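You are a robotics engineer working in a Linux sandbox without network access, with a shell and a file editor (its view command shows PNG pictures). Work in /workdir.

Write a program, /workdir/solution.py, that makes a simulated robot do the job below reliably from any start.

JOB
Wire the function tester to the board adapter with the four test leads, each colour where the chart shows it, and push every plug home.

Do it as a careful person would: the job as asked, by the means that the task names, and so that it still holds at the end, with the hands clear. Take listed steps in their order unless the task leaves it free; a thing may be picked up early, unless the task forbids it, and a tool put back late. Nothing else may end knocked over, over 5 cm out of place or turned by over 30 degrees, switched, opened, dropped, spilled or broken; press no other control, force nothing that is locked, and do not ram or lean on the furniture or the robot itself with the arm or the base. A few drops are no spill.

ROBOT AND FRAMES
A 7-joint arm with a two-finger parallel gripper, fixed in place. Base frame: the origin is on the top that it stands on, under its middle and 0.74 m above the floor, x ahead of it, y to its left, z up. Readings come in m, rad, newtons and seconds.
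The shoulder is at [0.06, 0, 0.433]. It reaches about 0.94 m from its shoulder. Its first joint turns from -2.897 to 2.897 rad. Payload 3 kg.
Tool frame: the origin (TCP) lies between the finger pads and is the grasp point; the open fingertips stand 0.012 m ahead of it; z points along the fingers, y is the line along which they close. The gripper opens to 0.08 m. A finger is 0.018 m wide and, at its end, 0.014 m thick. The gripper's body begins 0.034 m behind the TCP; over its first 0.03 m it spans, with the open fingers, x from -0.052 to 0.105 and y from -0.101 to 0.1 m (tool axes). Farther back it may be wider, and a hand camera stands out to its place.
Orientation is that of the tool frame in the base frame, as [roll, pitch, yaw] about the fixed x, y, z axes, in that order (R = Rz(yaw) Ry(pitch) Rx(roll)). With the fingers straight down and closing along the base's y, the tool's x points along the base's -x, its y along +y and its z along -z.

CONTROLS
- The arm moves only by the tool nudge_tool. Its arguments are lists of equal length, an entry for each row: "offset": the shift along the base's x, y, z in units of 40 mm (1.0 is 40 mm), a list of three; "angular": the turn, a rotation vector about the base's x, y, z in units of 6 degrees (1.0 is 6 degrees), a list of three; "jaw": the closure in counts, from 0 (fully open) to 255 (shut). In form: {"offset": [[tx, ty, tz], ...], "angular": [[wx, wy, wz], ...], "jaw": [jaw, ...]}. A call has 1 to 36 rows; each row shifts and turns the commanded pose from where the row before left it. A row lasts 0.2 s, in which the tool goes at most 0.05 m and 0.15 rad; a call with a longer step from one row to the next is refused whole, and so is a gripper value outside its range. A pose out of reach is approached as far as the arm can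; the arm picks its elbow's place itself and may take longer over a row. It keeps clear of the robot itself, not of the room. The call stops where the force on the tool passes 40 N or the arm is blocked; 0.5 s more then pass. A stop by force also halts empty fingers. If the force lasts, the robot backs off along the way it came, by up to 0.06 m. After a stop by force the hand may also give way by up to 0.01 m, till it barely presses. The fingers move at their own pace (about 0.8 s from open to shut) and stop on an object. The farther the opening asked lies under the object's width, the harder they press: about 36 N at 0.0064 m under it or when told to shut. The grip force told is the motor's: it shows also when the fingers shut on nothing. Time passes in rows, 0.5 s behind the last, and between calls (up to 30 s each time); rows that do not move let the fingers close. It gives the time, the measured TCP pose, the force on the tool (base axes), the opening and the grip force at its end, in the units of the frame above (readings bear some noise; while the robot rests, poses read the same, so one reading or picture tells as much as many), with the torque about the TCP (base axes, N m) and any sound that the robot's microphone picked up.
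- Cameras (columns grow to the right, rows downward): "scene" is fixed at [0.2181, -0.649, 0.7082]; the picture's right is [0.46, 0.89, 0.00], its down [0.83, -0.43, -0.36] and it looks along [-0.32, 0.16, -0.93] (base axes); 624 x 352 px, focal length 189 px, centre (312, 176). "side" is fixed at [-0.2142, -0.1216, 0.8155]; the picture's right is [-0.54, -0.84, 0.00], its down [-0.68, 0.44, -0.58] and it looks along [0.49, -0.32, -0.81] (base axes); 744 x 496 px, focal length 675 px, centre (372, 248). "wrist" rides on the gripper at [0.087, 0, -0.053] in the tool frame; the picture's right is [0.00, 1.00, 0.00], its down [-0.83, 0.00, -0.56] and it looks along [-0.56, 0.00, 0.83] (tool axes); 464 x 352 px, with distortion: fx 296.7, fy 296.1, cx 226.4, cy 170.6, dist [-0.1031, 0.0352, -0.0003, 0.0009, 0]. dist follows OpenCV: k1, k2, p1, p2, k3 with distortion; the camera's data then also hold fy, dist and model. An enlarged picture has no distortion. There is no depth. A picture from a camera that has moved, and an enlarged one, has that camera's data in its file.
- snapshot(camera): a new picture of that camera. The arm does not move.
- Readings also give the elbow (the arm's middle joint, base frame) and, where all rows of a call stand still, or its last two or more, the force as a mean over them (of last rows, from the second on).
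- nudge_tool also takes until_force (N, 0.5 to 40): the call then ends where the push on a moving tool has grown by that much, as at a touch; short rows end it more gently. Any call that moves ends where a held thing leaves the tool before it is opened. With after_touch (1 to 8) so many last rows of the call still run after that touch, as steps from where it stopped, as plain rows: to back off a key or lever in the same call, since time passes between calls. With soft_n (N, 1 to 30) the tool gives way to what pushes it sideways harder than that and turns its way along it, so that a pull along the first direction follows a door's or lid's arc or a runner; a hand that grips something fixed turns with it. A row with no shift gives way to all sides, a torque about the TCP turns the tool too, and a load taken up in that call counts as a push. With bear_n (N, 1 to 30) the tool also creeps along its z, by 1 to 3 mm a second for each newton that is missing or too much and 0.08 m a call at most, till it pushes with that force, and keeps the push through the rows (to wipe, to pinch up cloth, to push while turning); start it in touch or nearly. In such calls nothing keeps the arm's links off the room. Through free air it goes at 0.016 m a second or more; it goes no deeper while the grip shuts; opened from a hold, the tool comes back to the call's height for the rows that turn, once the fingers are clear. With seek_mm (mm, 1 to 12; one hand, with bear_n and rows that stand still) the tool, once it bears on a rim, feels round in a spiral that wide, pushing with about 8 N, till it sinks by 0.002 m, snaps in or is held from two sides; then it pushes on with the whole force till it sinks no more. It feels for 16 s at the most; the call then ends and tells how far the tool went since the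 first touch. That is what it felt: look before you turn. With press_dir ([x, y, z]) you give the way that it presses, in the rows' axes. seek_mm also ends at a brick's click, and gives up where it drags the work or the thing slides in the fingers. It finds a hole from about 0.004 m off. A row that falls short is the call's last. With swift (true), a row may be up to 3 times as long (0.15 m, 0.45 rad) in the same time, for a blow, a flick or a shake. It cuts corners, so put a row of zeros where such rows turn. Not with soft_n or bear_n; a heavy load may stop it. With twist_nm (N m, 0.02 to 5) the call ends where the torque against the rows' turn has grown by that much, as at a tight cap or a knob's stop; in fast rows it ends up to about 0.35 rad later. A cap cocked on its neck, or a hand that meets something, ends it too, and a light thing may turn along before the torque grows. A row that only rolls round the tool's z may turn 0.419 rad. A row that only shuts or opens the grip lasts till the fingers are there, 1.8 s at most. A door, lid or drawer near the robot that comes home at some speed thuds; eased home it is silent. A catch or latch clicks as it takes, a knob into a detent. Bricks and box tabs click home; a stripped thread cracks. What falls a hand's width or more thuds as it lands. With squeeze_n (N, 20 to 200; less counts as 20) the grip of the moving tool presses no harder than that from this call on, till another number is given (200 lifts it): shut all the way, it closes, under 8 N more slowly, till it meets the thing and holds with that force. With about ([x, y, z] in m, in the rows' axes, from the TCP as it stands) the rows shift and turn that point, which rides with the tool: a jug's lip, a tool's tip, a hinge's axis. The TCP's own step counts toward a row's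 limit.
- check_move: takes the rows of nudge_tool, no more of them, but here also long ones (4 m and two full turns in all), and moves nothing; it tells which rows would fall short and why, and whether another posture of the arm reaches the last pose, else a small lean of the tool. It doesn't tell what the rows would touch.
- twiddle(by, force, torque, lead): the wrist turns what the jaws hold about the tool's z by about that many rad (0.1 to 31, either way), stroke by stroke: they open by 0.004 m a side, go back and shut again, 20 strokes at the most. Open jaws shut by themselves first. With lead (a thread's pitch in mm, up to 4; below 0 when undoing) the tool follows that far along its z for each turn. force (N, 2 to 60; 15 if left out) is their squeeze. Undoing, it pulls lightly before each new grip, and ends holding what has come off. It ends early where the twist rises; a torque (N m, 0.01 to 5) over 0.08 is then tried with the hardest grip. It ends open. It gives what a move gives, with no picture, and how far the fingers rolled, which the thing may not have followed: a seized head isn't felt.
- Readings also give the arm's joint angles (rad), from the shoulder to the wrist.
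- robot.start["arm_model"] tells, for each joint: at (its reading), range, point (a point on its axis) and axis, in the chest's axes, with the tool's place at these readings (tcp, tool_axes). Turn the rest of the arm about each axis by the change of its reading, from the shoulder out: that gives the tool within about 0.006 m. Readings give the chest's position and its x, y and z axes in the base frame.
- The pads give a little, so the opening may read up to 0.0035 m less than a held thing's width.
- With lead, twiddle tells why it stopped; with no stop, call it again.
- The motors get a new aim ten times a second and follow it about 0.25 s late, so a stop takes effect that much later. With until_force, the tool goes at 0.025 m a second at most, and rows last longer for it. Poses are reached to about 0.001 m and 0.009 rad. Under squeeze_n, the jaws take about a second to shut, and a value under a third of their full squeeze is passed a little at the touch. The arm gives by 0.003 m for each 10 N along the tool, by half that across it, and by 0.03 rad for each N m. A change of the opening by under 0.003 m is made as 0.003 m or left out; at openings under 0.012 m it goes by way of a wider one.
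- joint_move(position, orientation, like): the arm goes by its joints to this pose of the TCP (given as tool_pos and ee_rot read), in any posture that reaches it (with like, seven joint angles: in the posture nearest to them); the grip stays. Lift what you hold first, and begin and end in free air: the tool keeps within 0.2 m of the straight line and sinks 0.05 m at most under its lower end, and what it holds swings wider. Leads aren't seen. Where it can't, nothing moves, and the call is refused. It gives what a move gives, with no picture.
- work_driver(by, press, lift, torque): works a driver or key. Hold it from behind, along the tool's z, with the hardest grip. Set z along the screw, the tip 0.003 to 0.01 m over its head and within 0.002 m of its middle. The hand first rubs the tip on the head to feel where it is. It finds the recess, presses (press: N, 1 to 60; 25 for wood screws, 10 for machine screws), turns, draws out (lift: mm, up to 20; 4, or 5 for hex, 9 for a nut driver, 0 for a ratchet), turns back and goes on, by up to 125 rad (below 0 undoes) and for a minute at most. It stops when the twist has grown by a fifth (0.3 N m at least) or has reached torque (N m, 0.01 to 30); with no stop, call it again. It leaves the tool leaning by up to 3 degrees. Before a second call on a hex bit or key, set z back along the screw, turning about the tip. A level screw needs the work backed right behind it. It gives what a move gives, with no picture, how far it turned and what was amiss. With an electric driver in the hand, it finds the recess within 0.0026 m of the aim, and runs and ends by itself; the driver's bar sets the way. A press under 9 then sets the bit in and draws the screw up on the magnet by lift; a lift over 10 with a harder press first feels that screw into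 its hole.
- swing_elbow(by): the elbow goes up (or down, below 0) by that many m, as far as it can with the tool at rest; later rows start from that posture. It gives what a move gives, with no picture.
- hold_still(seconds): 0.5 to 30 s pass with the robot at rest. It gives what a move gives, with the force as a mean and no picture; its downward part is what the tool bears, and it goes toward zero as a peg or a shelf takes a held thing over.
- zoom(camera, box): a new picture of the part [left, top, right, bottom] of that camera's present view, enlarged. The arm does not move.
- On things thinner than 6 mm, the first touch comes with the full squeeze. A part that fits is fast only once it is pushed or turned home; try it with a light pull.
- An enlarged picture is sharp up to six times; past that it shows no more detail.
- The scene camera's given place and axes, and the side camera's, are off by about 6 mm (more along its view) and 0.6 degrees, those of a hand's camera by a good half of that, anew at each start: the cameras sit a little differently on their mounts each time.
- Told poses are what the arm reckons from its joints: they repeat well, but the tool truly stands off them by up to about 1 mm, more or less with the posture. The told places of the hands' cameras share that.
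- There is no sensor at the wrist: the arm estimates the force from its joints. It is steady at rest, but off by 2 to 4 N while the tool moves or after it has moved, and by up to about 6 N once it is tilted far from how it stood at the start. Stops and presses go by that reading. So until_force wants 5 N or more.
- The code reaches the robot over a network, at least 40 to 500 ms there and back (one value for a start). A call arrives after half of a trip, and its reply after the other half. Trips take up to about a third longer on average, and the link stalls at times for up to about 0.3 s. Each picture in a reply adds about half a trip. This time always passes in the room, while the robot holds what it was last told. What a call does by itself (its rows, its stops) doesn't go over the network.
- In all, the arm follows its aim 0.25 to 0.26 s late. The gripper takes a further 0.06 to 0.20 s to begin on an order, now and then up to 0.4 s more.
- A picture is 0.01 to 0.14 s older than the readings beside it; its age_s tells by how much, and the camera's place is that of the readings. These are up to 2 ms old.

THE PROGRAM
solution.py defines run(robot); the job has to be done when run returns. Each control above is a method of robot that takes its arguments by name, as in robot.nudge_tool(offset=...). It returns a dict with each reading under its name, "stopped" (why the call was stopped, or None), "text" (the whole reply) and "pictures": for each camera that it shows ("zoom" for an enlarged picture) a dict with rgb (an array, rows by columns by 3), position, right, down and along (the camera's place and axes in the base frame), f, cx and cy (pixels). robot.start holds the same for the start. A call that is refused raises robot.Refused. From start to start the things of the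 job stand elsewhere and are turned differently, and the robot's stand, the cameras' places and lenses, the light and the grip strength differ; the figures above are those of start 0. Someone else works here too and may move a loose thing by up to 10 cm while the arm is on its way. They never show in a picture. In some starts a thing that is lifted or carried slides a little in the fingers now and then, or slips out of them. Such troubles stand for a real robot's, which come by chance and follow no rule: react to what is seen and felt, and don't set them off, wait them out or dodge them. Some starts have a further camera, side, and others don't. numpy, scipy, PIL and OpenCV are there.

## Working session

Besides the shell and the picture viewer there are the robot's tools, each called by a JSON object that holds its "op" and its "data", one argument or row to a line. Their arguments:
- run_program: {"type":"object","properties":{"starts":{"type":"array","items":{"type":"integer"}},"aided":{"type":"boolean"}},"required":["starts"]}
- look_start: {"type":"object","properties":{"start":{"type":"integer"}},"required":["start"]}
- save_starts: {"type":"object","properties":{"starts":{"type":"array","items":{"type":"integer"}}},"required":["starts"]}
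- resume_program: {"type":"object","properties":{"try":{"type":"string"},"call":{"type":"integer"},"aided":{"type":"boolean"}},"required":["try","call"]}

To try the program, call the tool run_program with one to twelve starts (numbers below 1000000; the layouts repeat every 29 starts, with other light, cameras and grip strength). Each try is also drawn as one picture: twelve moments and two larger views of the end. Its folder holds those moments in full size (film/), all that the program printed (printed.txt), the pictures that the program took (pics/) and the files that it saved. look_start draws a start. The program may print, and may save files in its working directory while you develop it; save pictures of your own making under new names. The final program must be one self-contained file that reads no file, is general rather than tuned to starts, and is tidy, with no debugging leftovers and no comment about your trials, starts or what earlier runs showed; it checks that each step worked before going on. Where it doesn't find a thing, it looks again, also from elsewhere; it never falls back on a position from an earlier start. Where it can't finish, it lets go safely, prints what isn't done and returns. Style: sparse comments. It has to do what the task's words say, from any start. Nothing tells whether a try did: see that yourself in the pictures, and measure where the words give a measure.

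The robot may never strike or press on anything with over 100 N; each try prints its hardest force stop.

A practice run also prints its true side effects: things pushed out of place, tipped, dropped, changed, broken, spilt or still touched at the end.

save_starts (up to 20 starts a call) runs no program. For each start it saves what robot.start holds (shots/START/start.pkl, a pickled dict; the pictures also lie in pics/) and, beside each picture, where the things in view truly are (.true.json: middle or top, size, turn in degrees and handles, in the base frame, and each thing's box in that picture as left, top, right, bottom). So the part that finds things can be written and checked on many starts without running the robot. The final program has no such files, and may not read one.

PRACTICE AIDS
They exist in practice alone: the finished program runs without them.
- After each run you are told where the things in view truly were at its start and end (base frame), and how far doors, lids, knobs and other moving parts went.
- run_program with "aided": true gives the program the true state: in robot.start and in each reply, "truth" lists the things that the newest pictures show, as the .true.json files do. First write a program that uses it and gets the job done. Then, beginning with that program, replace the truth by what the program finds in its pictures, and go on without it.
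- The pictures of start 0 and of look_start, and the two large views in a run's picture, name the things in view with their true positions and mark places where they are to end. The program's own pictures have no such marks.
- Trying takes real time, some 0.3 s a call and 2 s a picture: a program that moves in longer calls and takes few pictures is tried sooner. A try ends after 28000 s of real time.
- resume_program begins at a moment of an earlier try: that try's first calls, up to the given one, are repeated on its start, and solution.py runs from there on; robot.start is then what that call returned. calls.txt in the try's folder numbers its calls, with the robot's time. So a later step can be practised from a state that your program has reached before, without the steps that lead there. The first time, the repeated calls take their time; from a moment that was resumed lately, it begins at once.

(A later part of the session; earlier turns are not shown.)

```bash
cd /workdir/dev; cat p3_view.py p4_leads.py
```

```text
# ---------------------------------------------------------------- pictures

class View:
    """A picture and its camera; `fix` corrects the camera's place and turn, in its own axes."""

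    def __init__(self, picture, fix=np.zeros(6)):
        self.picture, self.rgb = picture, picture["rgb"]
        told = np.stack([picture["right"], picture["down"], picture["along"]], 1)
        self.eye = picture["position"] + told @ fix[:3]
        self.axes = told @ Rotation.from_rotvec(fix[3:]).as_matrix()
        self.f, self.centre = picture["f"], np.array([picture["cx"], picture["cy"]]) - 0.5

    def project(self, points):
        local = (points - self.eye) @ self.axes
        return self.centre + self.f * local[..., :2] / np.maximum(local[..., 2:], 0.01)

    def onto(self, pixels, point, normal=UP):
        """Where the pixels' rays meet a plane."""
        rays = ((pixels - self.centre) / self.f) @ self.axes[:, :2].T + self.axes[:, 2]
        return self.eye + rays * ((point - self.eye) @ normal / (rays @ normal))[..., None]

    def metres_per_pixel(self, points):
        return (points - self.eye) @ self.axes[:, 2] / self.f

    def warp(self, image, points):
        pixels = self.project(points).astype(np.float32)
        return cv2.remap(image, pixels[..., 0], pixels[..., 1], cv2.INTER_LINEAR)

    def cover(self, solids):
        """Mask of the pixels that these convex sets of points cover."""
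        mask = np.zeros(self.rgb.shape[:2], np.uint8)
        for points in solids:
            cv2.fillConvexPoly(mask, cv2.convexHull(np.round(self.project(points)).astype(np.int32)), 1)
        return mask


def sample(image, pixels):
    return map_coordinates(image, [pixels[..., 1], pixels[..., 0]], order=1, mode="nearest")


def disc(size):
    size = int(size) // 2 * 2 + 1
    return cv2.getStructuringElement(cv2.MORPH_ELLIPSE, (size, size))


def stroke(vector):
    half = np.round(vector / 2).astype(int)
    middle = np.abs(half)
    return cv2.line(np.zeros(2 * middle[::-1] + 1, np.uint8), (middle - half).tolist(), (middle + half).tolist(), 1)


def find_boards(view):
    """Green patches as large as the circuit board on the adapter: (misfit, centre, long axis)."""
    hue, saturation, value = cv2.split(cv2.cvtColor(cv2.GaussianBlur(view.rgb, (0, 0), 0.8), cv2.COLOR_RGB2HSV))
    green = ((hue > 62) & (hue < 90) & (saturation > 110) & (value > 35)).astype(np.uint8)
    count, labels = cv2.connectedComponents(cv2.morphologyEx(green, cv2.MORPH_CLOSE, disc(5)))
    boards = []
    for label in range(1, count):
        pixels = np.argwhere(labels == label)[:, ::-1]
        if len(pixels) < 40:
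            continue
        points = view.onto(pixels, 0.08 * UP)
        centre, (length, width), angle = cv2.minAreaRect(points[:, :2].astype(np.float32))
        if length < width:
            length, width, angle = width, length, angle + 90
        misfit = abs(length - 0.124) + abs(width - 0.084)
        if misfit < 0.08 and np.hypot(*centre) < 1.0 and view.metres_per_pixel(points).min() > 0:
            boards.append((misfit, np.array([*centre, 0.08]), bearing(np.radians(angle))))
    return boards


def back_of(view, centre, axis):
    """The direction from the board to the chart, if the board's orange relay bears it out; else None."""
    back = np.cross(UP, axis)
    strip = np.linspace(-0.1, 0.1, 40)[:, None, None] * axis - 0.04 * UP
    ranges = np.linspace(0.08, 0.16, 20)[:, None] * back
    light = [np.percentile(view.warp(view.rgb[..., 0], centre + strip + side * ranges), 75) for side in (1, -1)]
    side = 1 if light[0] > light[1] else -1
    grid = np.mgrid[-0.05:0.05:0.001, -0.035:0.035:0.001].T
    board = view.warp(view.rgb, centre + 0.012 * UP + grid @ np.array([axis, back]))
    orange = cv2.inRange(cv2.cvtColor(board, cv2.COLOR_RGB2HSV), (9, 150, 60), (22, 255, 255)) > 0
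    return side * back if orange.sum() > 40 and side * np.median(grid[orange][:, 0]) < 0 else None


def round_patches(view, light):
    red = cv2.GaussianBlur(view.rgb[..., 0], (0, 0), 0.6)
    found = []
    for threshold in (25, 35, 50, 70, 95, 125, 160):
        mask = (red > threshold) == light
        for outline in cv2.findContours(mask.astype(np.uint8), cv2.RETR_LIST, cv2.CHAIN_APPROX_NONE)[0]:
            if 16 < len(outline) < 400:
                centre, (short, long), _ = cv2.fitEllipse(outline)
                if 0.93 < cv2.contourArea(outline) / (np.pi * short * long / 4 + 1e-9) < 1.05:
                    point = view.onto(np.array(centre), SOCKET_HEIGHT * UP)
                    if 0.014 < (long + 1) * view.metres_per_pixel(point) < 0.025:
                        found.append(point)
    return np.reshape(found, (-1, 3))


def disc_centre(view, point, inward, light):
    """Fits a circle to the rim of the printed disc round a socket; gives its centre's pixel."""
    along, angles = np.cross(inward, UP), np.linspace(0, 2 * np.pi, 48, endpoint=False)
    spokes, radii = np.outer(np.cos(angles), along) + np.outer(np.sin(angles), UP), np.arange(0.006, 0.012, 1e-4)
    design, red = np.c_[np.cos(angles), np.sin(angles), np.ones(48)], view.rgb[..., 0].astype(float)
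    for _ in range(3):
        profile = sample(red, view.project(point + radii[:, None] * spokes[:, None]))
        edge = np.maximum(0, np.gradient(profile, axis=1) * (-1 if light else 1)) ** 2 + 1e-9
        rim = edge @ radii / edge.sum(1)
        a, b, _ = least_squares(lambda x: design @ x - rim, [0, 0, 0.009], loss="cauchy", f_scale=2e-4).x
        point = point + a * along + b * UP
    return view.project(point)


def find_sockets(view, middle, inward, light):
    """Pixels of a box's five sockets, from left to right, or None."""
    along, points = np.cross(inward, UP), round_patches(view, light)
    points = points[np.linalg.norm(points - middle, axis=1) < 0.15]
    best, row = 0.004, None
    for a, b in product(points, repeat=2):
        if abs((b - a) @ along - 4 * SOCKET_PITCH) < 0.012:
            apart = np.linalg.norm(np.linspace(a, b, 5)[:, None] - points, axis=2)
            misfit = apart.min(1).max() + 0.1 * abs(np.linalg.norm(b - a) - 4 * SOCKET_PITCH)
            if misfit < best:
                best, row = misfit, points[apart.argmin(1)]
    return None if row is None else np.array([disc_centre(view, point, inward, light) for point in row])


def socket_row(x, y, angle, height):
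    return np.array([x, y, height]) + np.outer(np.arange(-2, 3) * SOCKET_PITCH, np.cross(bearing(angle), UP))


def adjust(sightings, rows):
    """Fits both socket rows and the hand camera's mounting error to all sightings."""
    def residuals(x):
        errors = []
        for picture, box, pixels in sightings:
            view, points = View(picture, x[8:]), socket_row(*x[4 * box:4 * box + 4])
            errors.append((view.project(points) - pixels) * view.metres_per_pixel(points)[:, None] / 3e-4)
        return np.r_[np.ravel(errors), (x[[3, 7]] - SOCKET_HEIGHT) / 3e-4, x[8:11] / 0.005, x[11:] / 0.008]

    fit = least_squares(residuals, np.r_[np.ravel(rows), np.zeros(6)], x_scale=1e-3, loss="soft_l1")
    return fit.x[:8].reshape(2, 4), fit.x[8:], 3e-4 * np.median(np.abs(fit.fun))


def surroundings(rgb, window, ignore=None):
    """The picture with small things taken out."""
    if ignore is not None and not ignore.all():
        rgb = rgb[tuple(distance_transform_edt(ignore, return_distances=False, return_indices=True))]
    return cv2.medianBlur(np.ascontiguousarray(rgb), min(int(window) // 2 * 2 + 1, 201)).astype(np.float32)


def colour_evidence(rgb, ground):
    """How much each pixel, set against the ground, looks like each lead colour; a lead gives 1 or more."""
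    r, g, b = cv2.split(np.log((rgb + np.float32(8)) / (ground + 8)))
    red, yellow, blue = r - np.maximum(g, b), np.minimum(r, g) - b, (b - (r + g) / 2) / 0.75
    black = -np.max([r, g, b], 0) / 0.9 - np.maximum(0, np.max([red, yellow, blue], 0) - 0.3)
    # Black with a sheen is no darker than a shadow, but greyer than the bluish mat.
    sheen = (r + g + b < -0.3) & (cv2.dilate(np.maximum(red, yellow), disc(5)) < 0.45)
    return np.maximum(0, np.dstack([red, yellow, blue, black + 4 * sheen * np.clip(r - (g + b) / 2 - 0.02, 0, 0.15)]))


def plane_points(corner, right, down, width, height):
    """A grid of millimetres."""
    rows, columns = np.mgrid[:height, :width][..., None] / 1000
    return corner + columns * right + rows * down


def read_chart(view, centre, along, upward):
    """The colour of each used socket, from the chart's row of dots, or None."""
    image = view.warp(view.rgb, plane_points(centre - 0.28 * along + 0.16 * upward, along, -upward, 560, 320))
    dots, colours = [], []
    for colour, layer in zip(COLOURS, cv2.split(colour_evidence(image, surroundings(image, 51)))):
        blobs = cv2.morphologyEx((layer > 0.5).astype(np.uint8), cv2.MORPH_OPEN, disc(9))
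        _, _, stats, centres = cv2.connectedComponentsWithStats(blobs)
        for area, spot in zip(stats[1:, cv2.CC_STAT_AREA], centres[1:]):
            if area < 500:
                dots.append(spot)
                colours.append(colour)
    grey, slots = cv2.GaussianBlur(image.mean(2), (0, 0), 2), np.r_[0:5, 5.73:10]
    best, wiring = 0, None
    for (a, b), first, last in product(product(dots, repeat=2), (0, 1), (8, 9)):
        pitch = (b - a) / (slots[last] - slots[first])
        if not (22 < pitch[0] < 55 and abs(pitch[1]) < 0.3 * pitch[0]):
            continue
        spots = a + np.outer(slots - slots[first], pitch)
        apart = np.linalg.norm(spots[:, None] - dots, axis=2)
        used = apart.min(1) < 0.22 * pitch[0]
        found = {int(k): colours[apart[k].argmin()] for k in np.flatnonzero(used)}
        if sorted((colour, k // 5) for k, colour in found.items()) == sorted(product(COLOURS, (0, 1))):
            whiteness = sample(grey, spots[~used]).min()
            if whiteness > best:
                best, wiring = whiteness, found
    return wiring


def patch(xs, ys):
    return np.array([(x, y, 0) for x in xs for y in ys]) / 1000


# Points of a plug seen from above: those that should show its colour, and those that should not.
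BODY = patch(range(-45, -16, 2), (-4, 0, 4))
OUTLINE = [(patch(range(-45, -16, 2), (-4, 4)), 1.0), (patch(range(-70, -49, 2), (0,)), 0.5),
           (patch(range(-10, -1, 2), (-4, 0, 4)), -0.4), (patch(range(-60, -52, 2), (-7, 7)), -0.25),
           (patch(range(-46, -15, 5), (-11, 11)), -0.35)]


class Bench:
    """A map of the lead colours before the boxes, in millimetres; `hanging` are those with a plug in a socket."""

    def __init__(self, origin, inward, hanging):
        along = np.cross(inward, UP)
        self.corner = origin - 0.55 * along + 0.15 * inward + PLUG_HALF * UP
        self.axes, self.hanging = np.stack([along, -inward], 1), hanging
        self.points = plane_points(self.corner, along, -inward, 1100, 600)
        self.layers, self.range = np.zeros((600, 1100, 4), np.float32), np.full((600, 1100), np.inf)
        self.ahead = (origin - self.points) @ inward
        self.usable = (self.ahead > -0.07) & (self.ahead < BENCH_DEPTH)
        self.anything = self.tall = self.layers.max(2)

    def add(self, view, screens):
        hidden = cv2.dilate(view.cover(corners(block) for block in screens), disc(7))
        distance = np.linalg.norm(self.points - view.eye, axis=2)
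        nearer = (view.warp(255 - 255 * hidden, self.points) == 255) & (distance < self.range)
        ground = surroundings(view.rgb, 0.06 * view.f / view.eye[2], hidden)
        evidence = np.minimum(1, colour_evidence(view.rgb, ground))
        evidence[..., :3] *= np.minimum(1, 2 - 2 * evidence[..., 3:])  # the hue of black is mere grain
        self.layers[nearer], self.range[nearer] = view.warp(evidence, self.points)[nearer], distance[nearer]
        self.anything = cv2.morphologyEx(self.layers.max(2), cv2.MORPH_CLOSE, disc(5))
        self.tall = np.max([cv2.morphologyEx(self.anything, cv2.MORPH_OPEN, disc(9)),
                            *(self.layer(colour) * (self.ahead < HANGING) for colour in self.hanging)], 0)

    def layer(self, colour):
        return self.layers[..., COLOURS.index(colour)]

    def at(self, layer, points):
        return sample(layer, (points - self.corner) @ self.axes * 1000)

    def under(self, layer, pose, points):
        """The layer's values at points given in the frame of one or many poses."""
        return self.at(layer, pose.p[..., None, :] + points @ np.swapaxes(pose.R, -1, -2))

    def spots(self, colour):
        alone = (self.layer(colour) > 0.7) & (cv2.dilate(self.others(colour), disc(13)) < 0.7)
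        return self.points[::2, ::2][(alone & self.usable)[::2, ::2]]

    def others(self, colour):
        """The lead colours but this one; black counts less, as shadows pass for it."""
        return np.max([self.layer(other) * (0.65 if other == "black" else 1) for other in COLOURS if other != colour], 0)

    def plugs(self, colour, count):
        layer = np.ascontiguousarray(self.layer(colour))
        layer_or_cover = np.maximum(layer, 0.6 * self.others(colour))
        solid = cv2.morphologyEx(self.anything, cv2.MORPH_CLOSE, disc(7))
        core = (cv2.blur(layer, (13, 21)) > 0.15) & (cv2.erode(solid, disc(7)) > 0.4) & self.usable
        spots = self.points[::2, ::2][core[::2, ::2]][:4000]
        headings = bearing(np.radians(np.arange(0, 360, 5)))
        poses = Pose(spots[:, None] + BODY_MIDDLE * headings, level(headings))
        score = sum(weight * self.under(layer_or_cover if weight > 0 else layer, poses, points).mean(-1)
                    for points, weight in OUTLINE)
        score[(self.under(solid, poses, BODY) > 0.4).mean(-1) < 0.85] = 0
        score[self.under(layer, poses, BODY).mean(-1) < 0.35] = 0
        found = []
        while len(found) < count and score.size and score.max() > 0.7:
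            i, k = np.unravel_index(score.argmax(), score.shape)
            found.append(Pose(poses.p[i, k], poses.R[k]))
            score[distance_to(plug_block(found[-1]), spots) < 0.003] = 0
        return found

    def cable(self, colour, plug):
        """Points a centimetre apart along the cable, from the plug's boot on."""
        path, angle = [boot_of(plug)], angle_of(-plug.R[:, 0])
        bends, ahead = np.linspace(-0.6, 0.6, 25), np.arange(0.004, 0.021, 0.002)[:, None]
        while len(path) < LEAD_LENGTH / 0.01:
            for gap in (0, 0.015, 0.03):
                rays = path[-1] + bearing(angle + bends)[:, None] * (gap + ahead)
                support = self.at(self.layer(colour), rays).mean(1) - 0.15 * np.abs(bends) - 12 * gap
                if support.max() > 0.2:
                    break
            else:
                break
            angle += bends[support.argmax()]
            path.append(path[-1] + 0.01 * bearing(angle))

    def stacking(self, loose):
        """For each colour, those of the leads with a loose plug that lie on top of it somewhere."""
        traces = {colour: np.concatenate([spaced(self.cable(colour, plug), 0.001)[:500 // len(plugs)] for plug in plugs])
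                  for colour, plugs in loose.items() if plugs}
        shown = {colour: self.at(self.layer(colour), trace) for colour, trace in traces.items()}
        above = {colour: set() for colour in COLOURS}
        for pair in permutations(traces, 2):
            close = np.linalg.norm(traces[pair[0]][:, None] - traces[pair[1]], axis=2) < 0.0015
            if close.any():
                lower, upper = (shown[colour][close.any(axis)].mean() / (np.median(shown[colour]) + 0.01)
                                for colour, axis in zip(pair, (1, 0)))
                if lower < upper:
                    above[pair[0]].add(pair[1])
        return above

    def far_end(self, colour, plug):
        """Where the other plug of this plug's lead should lie, going by the cable; None if that is not seen."""
        spots = self.spots(colour)
        if len(spots):
            offsets = spots - (boot_of(plug) - 0.02 * plug.R[:, 0])
            cable = self.cable(colour, Pose(spots[np.linalg.norm(offsets, axis=1).argmin()] + BOOT_END * plug.R[:, 0], plug.R))
            if len(cable) > 12:
                heading = flat(cable[-3] - cable[-7])
                return Pose(cable[-5] + BOOT_END * heading, level(heading))
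        return None

    def clearances(self, colour, piece):
        """Maps of the distance to other leads and to anything tall, once this piece of a lead has gone."""
        pixels = np.round((piece - self.corner) @ self.axes * 1000).astype(np.int32)
        gone = cv2.polylines(np.zeros(self.tall.shape, np.uint8), [pixels], False, 1, 23) > (self.others(colour) > 0.6)
        return [distance_transform_edt((layer < 0.6) | gone) / 1000 for layer in (self.others(colour), self.tall)]


PLUG_BODY = np.concatenate([corners(Block(np.array([-BODY_MIDDLE, 0, 0]), np.array([0.017, PLUG_HALF, PLUG_HALF]) - bevel))
                            for bevel in 0.002 * (1 - np.eye(3))])


def fit_plug(view, colour, guess, spread, screens, nearby=()):
    """Fits the silhouette of the plug's body; `spread` is the doubt in its own x, y, z, roll, pitch and yaw.

    Gives the pose and how much of the silhouette shows the plug's colour."""
    hidden, pixel = view.cover(map(corners, screens)), view.metres_per_pixel(plug_block(guess).centre)
    ignore = view.cover(corners(block._replace(radius=0.003)) for block in (*screens, *nearby, plug_block(guess)))
    ground = surroundings(view.rgb, 0.04 / pixel, ignore)
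    light = ground.mean(2, keepdims=True)
    tint = np.median(ground / (light + 1), (0, 1))
    evidence = colour_evidence(view.rgb, np.maximum(light, np.median(light)) * tint)[..., COLOURS.index(colour)]
    across = np.subtract(*view.project(plug_block(guess).centre + np.outer((0.001, 0), guess.R[:, 1])))
    for operation, millimetres in ((cv2.MORPH_CLOSE, 3), (cv2.MORPH_OPEN, 9)):
        evidence = cv2.morphologyEx(evidence, operation, stroke(millimetres * across))
    free, spread = np.flatnonzero(spread), np.array(spread, float)

    def moved(x):
        change = np.zeros(6)
        change[free] = x * spread[free]
        R = guess.R @ Rotation.from_rotvec(change[3:]).as_matrix()
        return Pose(guess.p + guess.R @ change[:3] + BODY_MIDDLE * (R[:, 0] - guess.R[:, 0]), R)

    def silhouette(x):
        plug = moved(x)
        return view.cover([plug.p + PLUG_BODY @ plug.R.T])

    def misfit(x):
        return 0.003 * x @ x - np.vdot(weight, silhouette(x)) / expected.sum()

    expected = silhouette(np.zeros(len(free))) > hidden
    if not expected.any():
        return guess, 0.0
    evidence = np.minimum(1, evidence / np.clip(np.median(evidence[expected]), 0.7, 1.5 if colour == "black" else 1))
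    weight = (2 * evidence - 1) * (1 - hidden)
    x = min(np.random.default_rng(0).normal(size=(200, len(free))), key=misfit)
    for size in (1.0, -0.5, 0.2):
        simplex = np.r_[[x], x + size * np.eye(len(x))]
        x = minimize(misfit, x, method="Nelder-Mead", options=dict(initial_simplex=simplex, xatol=0.02, maxfev=200)).x
    shown = silhouette(x) * (1 - hidden)
    return moved(x), np.vdot(evidence, shown) / max(shown.sum(), 0.3 * expected.sum())


def dragged(chain, shifts, turns):
    """How a lead comes to lie when a hand moves its first link; its last link is a plug.

    `shifts` (step, case, xyz) and `turns` (step, case) count from the start. In each step the lead slides and
    bends as little as it can."""
    points = chain[:, 0] + 1j * chain[:, 1]
    lengths, count = np.abs(np.diff(points)), len(chain) - 1
    start, first = points[0], np.angle(points[1] - points[0])
    angles, points = np.tile(np.unwrap(np.angle(np.diff(points))), (shifts.shape[1], 1)), points[1:]
    friction, stiffness = np.r_[np.ones(count - 2), 4, 4], np.r_[np.ones(count - 2), 20] * 3
    bends, outer = np.diff(np.eye(count), axis=0), np.maximum.outer(range(count), range(count))
    for hand, twist in zip(start + shifts[..., :1] + 1j * shifts[..., 1:2], turns):
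        before, bent = points, angles @ bends.T
        angles[:, 0] = first + twist
        for _ in range(6):
            links = lengths * np.exp(1j * angles)
            slid, bending = hand + links.cumsum(1) - before, angles @ bends.T - bent
            grip, resistance = friction / (np.abs(slid) + 0.0005), stiffness / np.sqrt(np.abs(bending) + 0.01)
            grips, pulls = (np.cumsum(terms[:, ::-1], 1)[:, ::-1] for terms in (grip, grip * slid))
            slope = (links.conj() * pulls).imag + (resistance * bending) @ bends
            curve = ((links[:, :, None] * links[:, None].conj()).real * grips[:, outer]
                     + bends.T @ (resistance[..., None] * bends))
            angles[:, 1:] -= np.linalg.solve(curve[:, 1:, 1:], slope[:, 1:, None])[..., 0]
        points = hand + np.cumsum(lengths * np.exp(1j * angles), 1)
    chains = np.stack([points.real, points.imag, np.full(points.shape, PLUG_HALF)], -1)
    heading = bearing(angles[:, -1])
    return chains, Pose(chains[:, -1] + PIN * heading, level(heading))


def spaced(points, step):
    run = np.r_[0, np.linalg.norm(np.diff(points, axis=0), axis=1).cumsum()]
    marks = np.linspace(0, run[-1], max(2, round(run[-1] / step) + 1))
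    return np.stack([np.interp(marks, run, column) for column in points.T], 1)
```

```bash
cd /workdir/dev; cat p5_job.py
```

```text
# ---------------------------------------------------------------- the job

# A plug is gripped this far behind its tip, with the hand tilted and the TCP at one of two heights.
GRIP_AT, GRIP_TILT, LOW_GRIP, HIGH_GRIP = 0.037, 0.3, 0.0163, 0.0187
GRIP_GAP, TIGHT_GAP, PATIENCE = 0.024, 0.018, 40
GRIP_ZONE = patch(range(-46, -24, 2), (-2, 2))
BETWEEN_FINGERS = patch(range(-50, -23, 2), range(-10, 11, 2))
UNDER_FINGERS = patch(range(-46, -23, 2), (*range(-28, -11, 2), *range(12, 29, 2)))
BEFORE_GRIP, BEHIND_GRIP = patch(range(-46, 3, 2), (-2, 2)), patch(range(-100, -47, 2), range(-8, 9, 4))
WAY_FORWARD = patch(range(-8, 33, 2), range(-12, 13, 4))
AROUND_CABLE = patch(range(-13, 14, 2), range(-25, 26, 2))
PULLS = np.concatenate([reach * bearing(np.arange(16) * np.pi / 8) for reach in (0.03, 0.05, 0.075, 0.1, 0.14, 0.2)])

# The fingers come down `landing` before the grip and slide to it; they draw the plug forward by `draw` before lifting.
Grasp = namedtuple("Grasp", "plug skew held gap landing draw risk")
Drag = namedtuple("Drag", "cost grip shift lift posture")


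@dataclass(eq=False)
class Stage:
    """How a lead lies now or later: its open sockets, points on its cable and the moves that may follow."""
    sockets: list
    cable: np.ndarray
    moves: list


@dataclass(eq=False)
class Move:
    plug: Pose
    socket: int
    cost: float
    after: Stage


def nearness(cable, plug):
    """1 where a cable passes the plug's grip, falling to 0 well away from it."""
    gaps = np.linalg.norm((cable - (plug.p - GRIP_AT * plug.R[..., 0])[..., None, :])[..., :2], axis=-1)
    return np.clip((0.06 - gaps.min(-1, initial=1)) / 0.04, 0, 1)


def nominal_grip(height):
    R = turn([0, 1, 0], np.pi - GRIP_TILT).T
    return Pose(R @ [GRIP_AT, 0, PLUG_HALF - height], R)


def swivelled(plug, angle):
    R = turn(UP, angle) @ plug.R
    return Pose(plug.p + GRIP_AT * (R[..., 0] - plug.R[..., 0]), R)


def taking(grasp):
    """The tool's poses above the plug, landed, on the plug, out from under a cable, and up."""
    pick, ahead = tool_for(swivelled(grasp.plug, grasp.skew), grasp.held), grasp.plug.R[:, 0]
    return [shifted(pick, by) for by in (0.075 * UP, grasp.landing * ahead, 0,
                                         grasp.draw * ahead + 0.008 * UP, grasp.draw * ahead + 0.065 * UP)]


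class Job:
    def __init__(self, robot):
        self.robot, self.arm = robot, Arm(robot)
        self.wrist = robot.start["pictures"]["wrist"]
        view, tool = View(self.wrist), self.arm.pose
        self.mount = Pose((view.eye - tool.p) @ tool.R, tool.R.T @ view.axes)
        self.fix = np.zeros(6)
        self.wiring, self.depths, self.holding = {}, {}, None
        self.open, self.unchecked, self.unpressed = set(), set(), set()
        self.failed, self.pressed, self.tried, self.cleared = [], [], [], []

    def picture(self, target, half_width):
        """An enlarged hand-camera picture of the space round a point."""
        self.arm.settle()
        tool = self.arm.pose
        local = ((target - tool.p) @ tool.R - self.mount.p) @ self.mount.R
        size = np.array(self.wrist["rgb"].shape[1::-1])
        half = size / 2 * min(1, half_width * self.wrist["f"] / local[2] / (size[0] / 2))
        middle = np.clip([self.wrist["cx"], self.wrist["cy"]] + self.wrist["f"] * local[:2] / local[2],
                         half, size - half)
        box = np.round(np.r_[middle - half, middle + half]).astype(int).tolist()
        return View(self.robot.zoom(camera="wrist", box=box)["pictures"]["zoom"], self.fix)

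    def viewpoint(self, target, distance, heading, slant, lean=0.0):
        """The tool's pose that shows the target above the fingers, seen aslant from behind the heading."""
        axes = turn(heading, lean) @ hand_axes(heading, slant - 0.46)
        sight = turn(heading, lean) @ (np.sin(slant) * heading - np.cos(slant) * UP)
        return Pose(target - distance * sight - axes @ self.mount.p, axes)

    def look(self, target, distance, heading, slant, half_width, swings=(0, 0.5, -0.5)):
        away = np.sign(np.cross(heading, UP) @ (target - self.arm.pivots[0]))
        options = [self.viewpoint(target, distance, turn(UP, swing) @ heading, slant + more, away * lean)
                   for lean, more in ((0, 0), (0.2, 0), (0.4, 0.1), (0.6, 0.2)) for swing in swings]
        return self.picture(target, half_width) if self.arm.travel(options) else None

    def board_sightings(self):
        """Places where the circuit board may be: first from the start's pictures, then looking round."""
        pictures = self.robot.start["pictures"]
        for step in range(7):
            yield from sorted((board for picture in pictures.values() for board in find_boards(View(picture))),
                              key=lambda board: board[0])[:2]
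            spot = np.array([*self.arm.pose.p[:2], 0.42])
            self.arm.travel([Pose(spot, hand_axes(bearing(step * np.pi / 3), 0))])
            self.arm.settle()
            pictures = {name: self.robot.snapshot(camera=name)["pictures"][name] for name in pictures}

    def find_boxes(self):
        for _, centre, _ in self.board_sightings():
            heading = flat(centre - self.arm.pose.p)
            view = self.look(centre, 0.45, heading, 0.1, 0.4, swings=(0, 0.8, -0.8, 1.6, -1.6, 2.4, -2.4))
            boards = find_boards(view) if view else []
            if not boards:
                continue
            _, centre, axis = min(boards, key=lambda board: board[0])
            inward = back_of(view, centre, axis)
            if inward is None:
                continue
            adapter = centre * [1, 1, 0] - 0.04 * inward + SOCKET_HEIGHT * UP
            if self.measure_sockets([adapter - BOX_SPACING * np.cross(inward, UP), adapter], inward):
                return
            self.arm.obstacles = list(STAND)
        raise GiveUp("the tester and the adapter were not found")

    def place_boxes(self, middles, inward):
        self.inward, self.along = inward, np.cross(inward, UP)
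        self.origin = np.mean(middles, axis=0) * [1, 1, 0]
        axes = np.stack([self.along, inward, UP], 1)
        tester, adapter = (middle * [1, 1, 0] for middle in middles)
        self.boxes = [Block(tester + axes @ [0, 0.05, 0.035], (0.113, 0.05, 0.035), axes),
                      Block(adapter + axes @ [0, 0.05, 0.035], (0.108, 0.05, 0.035), axes),
                      Block(adapter + axes @ [0, 0.05, 0.075], (0.063, 0.043, 0.006), axes),
                      Block(adapter + axes @ [0, 0.05, 0.08], (0.08, 0.014, 0.01), axes),
                      Block(adapter + axes @ [0, 0.065, 0.1], (0.05, 0.02, 0.02), axes)]
        chart = Block(self.origin + axes @ [0, 0.25, 0.1], (0.28, 0.09, 0.16), turn(self.along, -0.33) @ axes)
        walls = [Block(self.origin + axes @ [0, 0.46, 0.5], (1.5, 0.1, 1.0), axes),
                 Block(self.origin + axes @ [0.7, 0, 0.5], (0.1, 1.5, 1.0), axes)]
        self.arm.obstacles = [*STAND, *self.boxes, chart, *walls]

    def measure_sockets(self, middles, inward):
        self.place_boxes(middles, inward)
        sightings = []
        for box in (1, 0):
            seen = 0
            for distance, slant, swing, lean in ((0.3, 0.85, 0, 0), (0.26, 1.15, 0, 0), (0.25, 0.95, 0.5, 0),
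                                                 (0.25, 0.95, -0.5, 0), (0.25, 0.9, 0, 0.35), (0.25, 0.9, 0, -0.35),
                                                 (0.33, 1.0, 0.25, 0), (0.33, 1.0, -0.25, 0)):
                pose = self.viewpoint(middles[box], distance, turn(UP, swing) @ inward, slant, lean)
                if seen >= 5 or not self.arm.travel([pose]):
                    continue
                view = self.picture(middles[box], 0.13)
                pixels = find_sockets(view, middles[box], inward, light=box == 0)
                if pixels is not None:
                    seen += 1
                    sightings.append((view.picture, box, pixels))
                    points = view.onto(pixels, SOCKET_HEIGHT * UP)
                    middles[box], inward = points.mean(0), np.cross(UP, flat(points[-1] - points[0]))
            if seen < 2:
                return False
        rows, self.fix, misfit = adjust(sightings, [[*middle[:2], angle_of(inward), middle[2]] for middle in middles])
        self.sockets = np.concatenate([socket_row(*row) for row in rows])
        self.place_boxes([self.sockets[2], self.sockets[7]], np.cross(UP, flat(self.sockets[9] - self.sockets[0])))
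        self.entries = np.repeat(bearing(rows[:, 2]), 5, axis=0)
        return misfit < 0.0008
```

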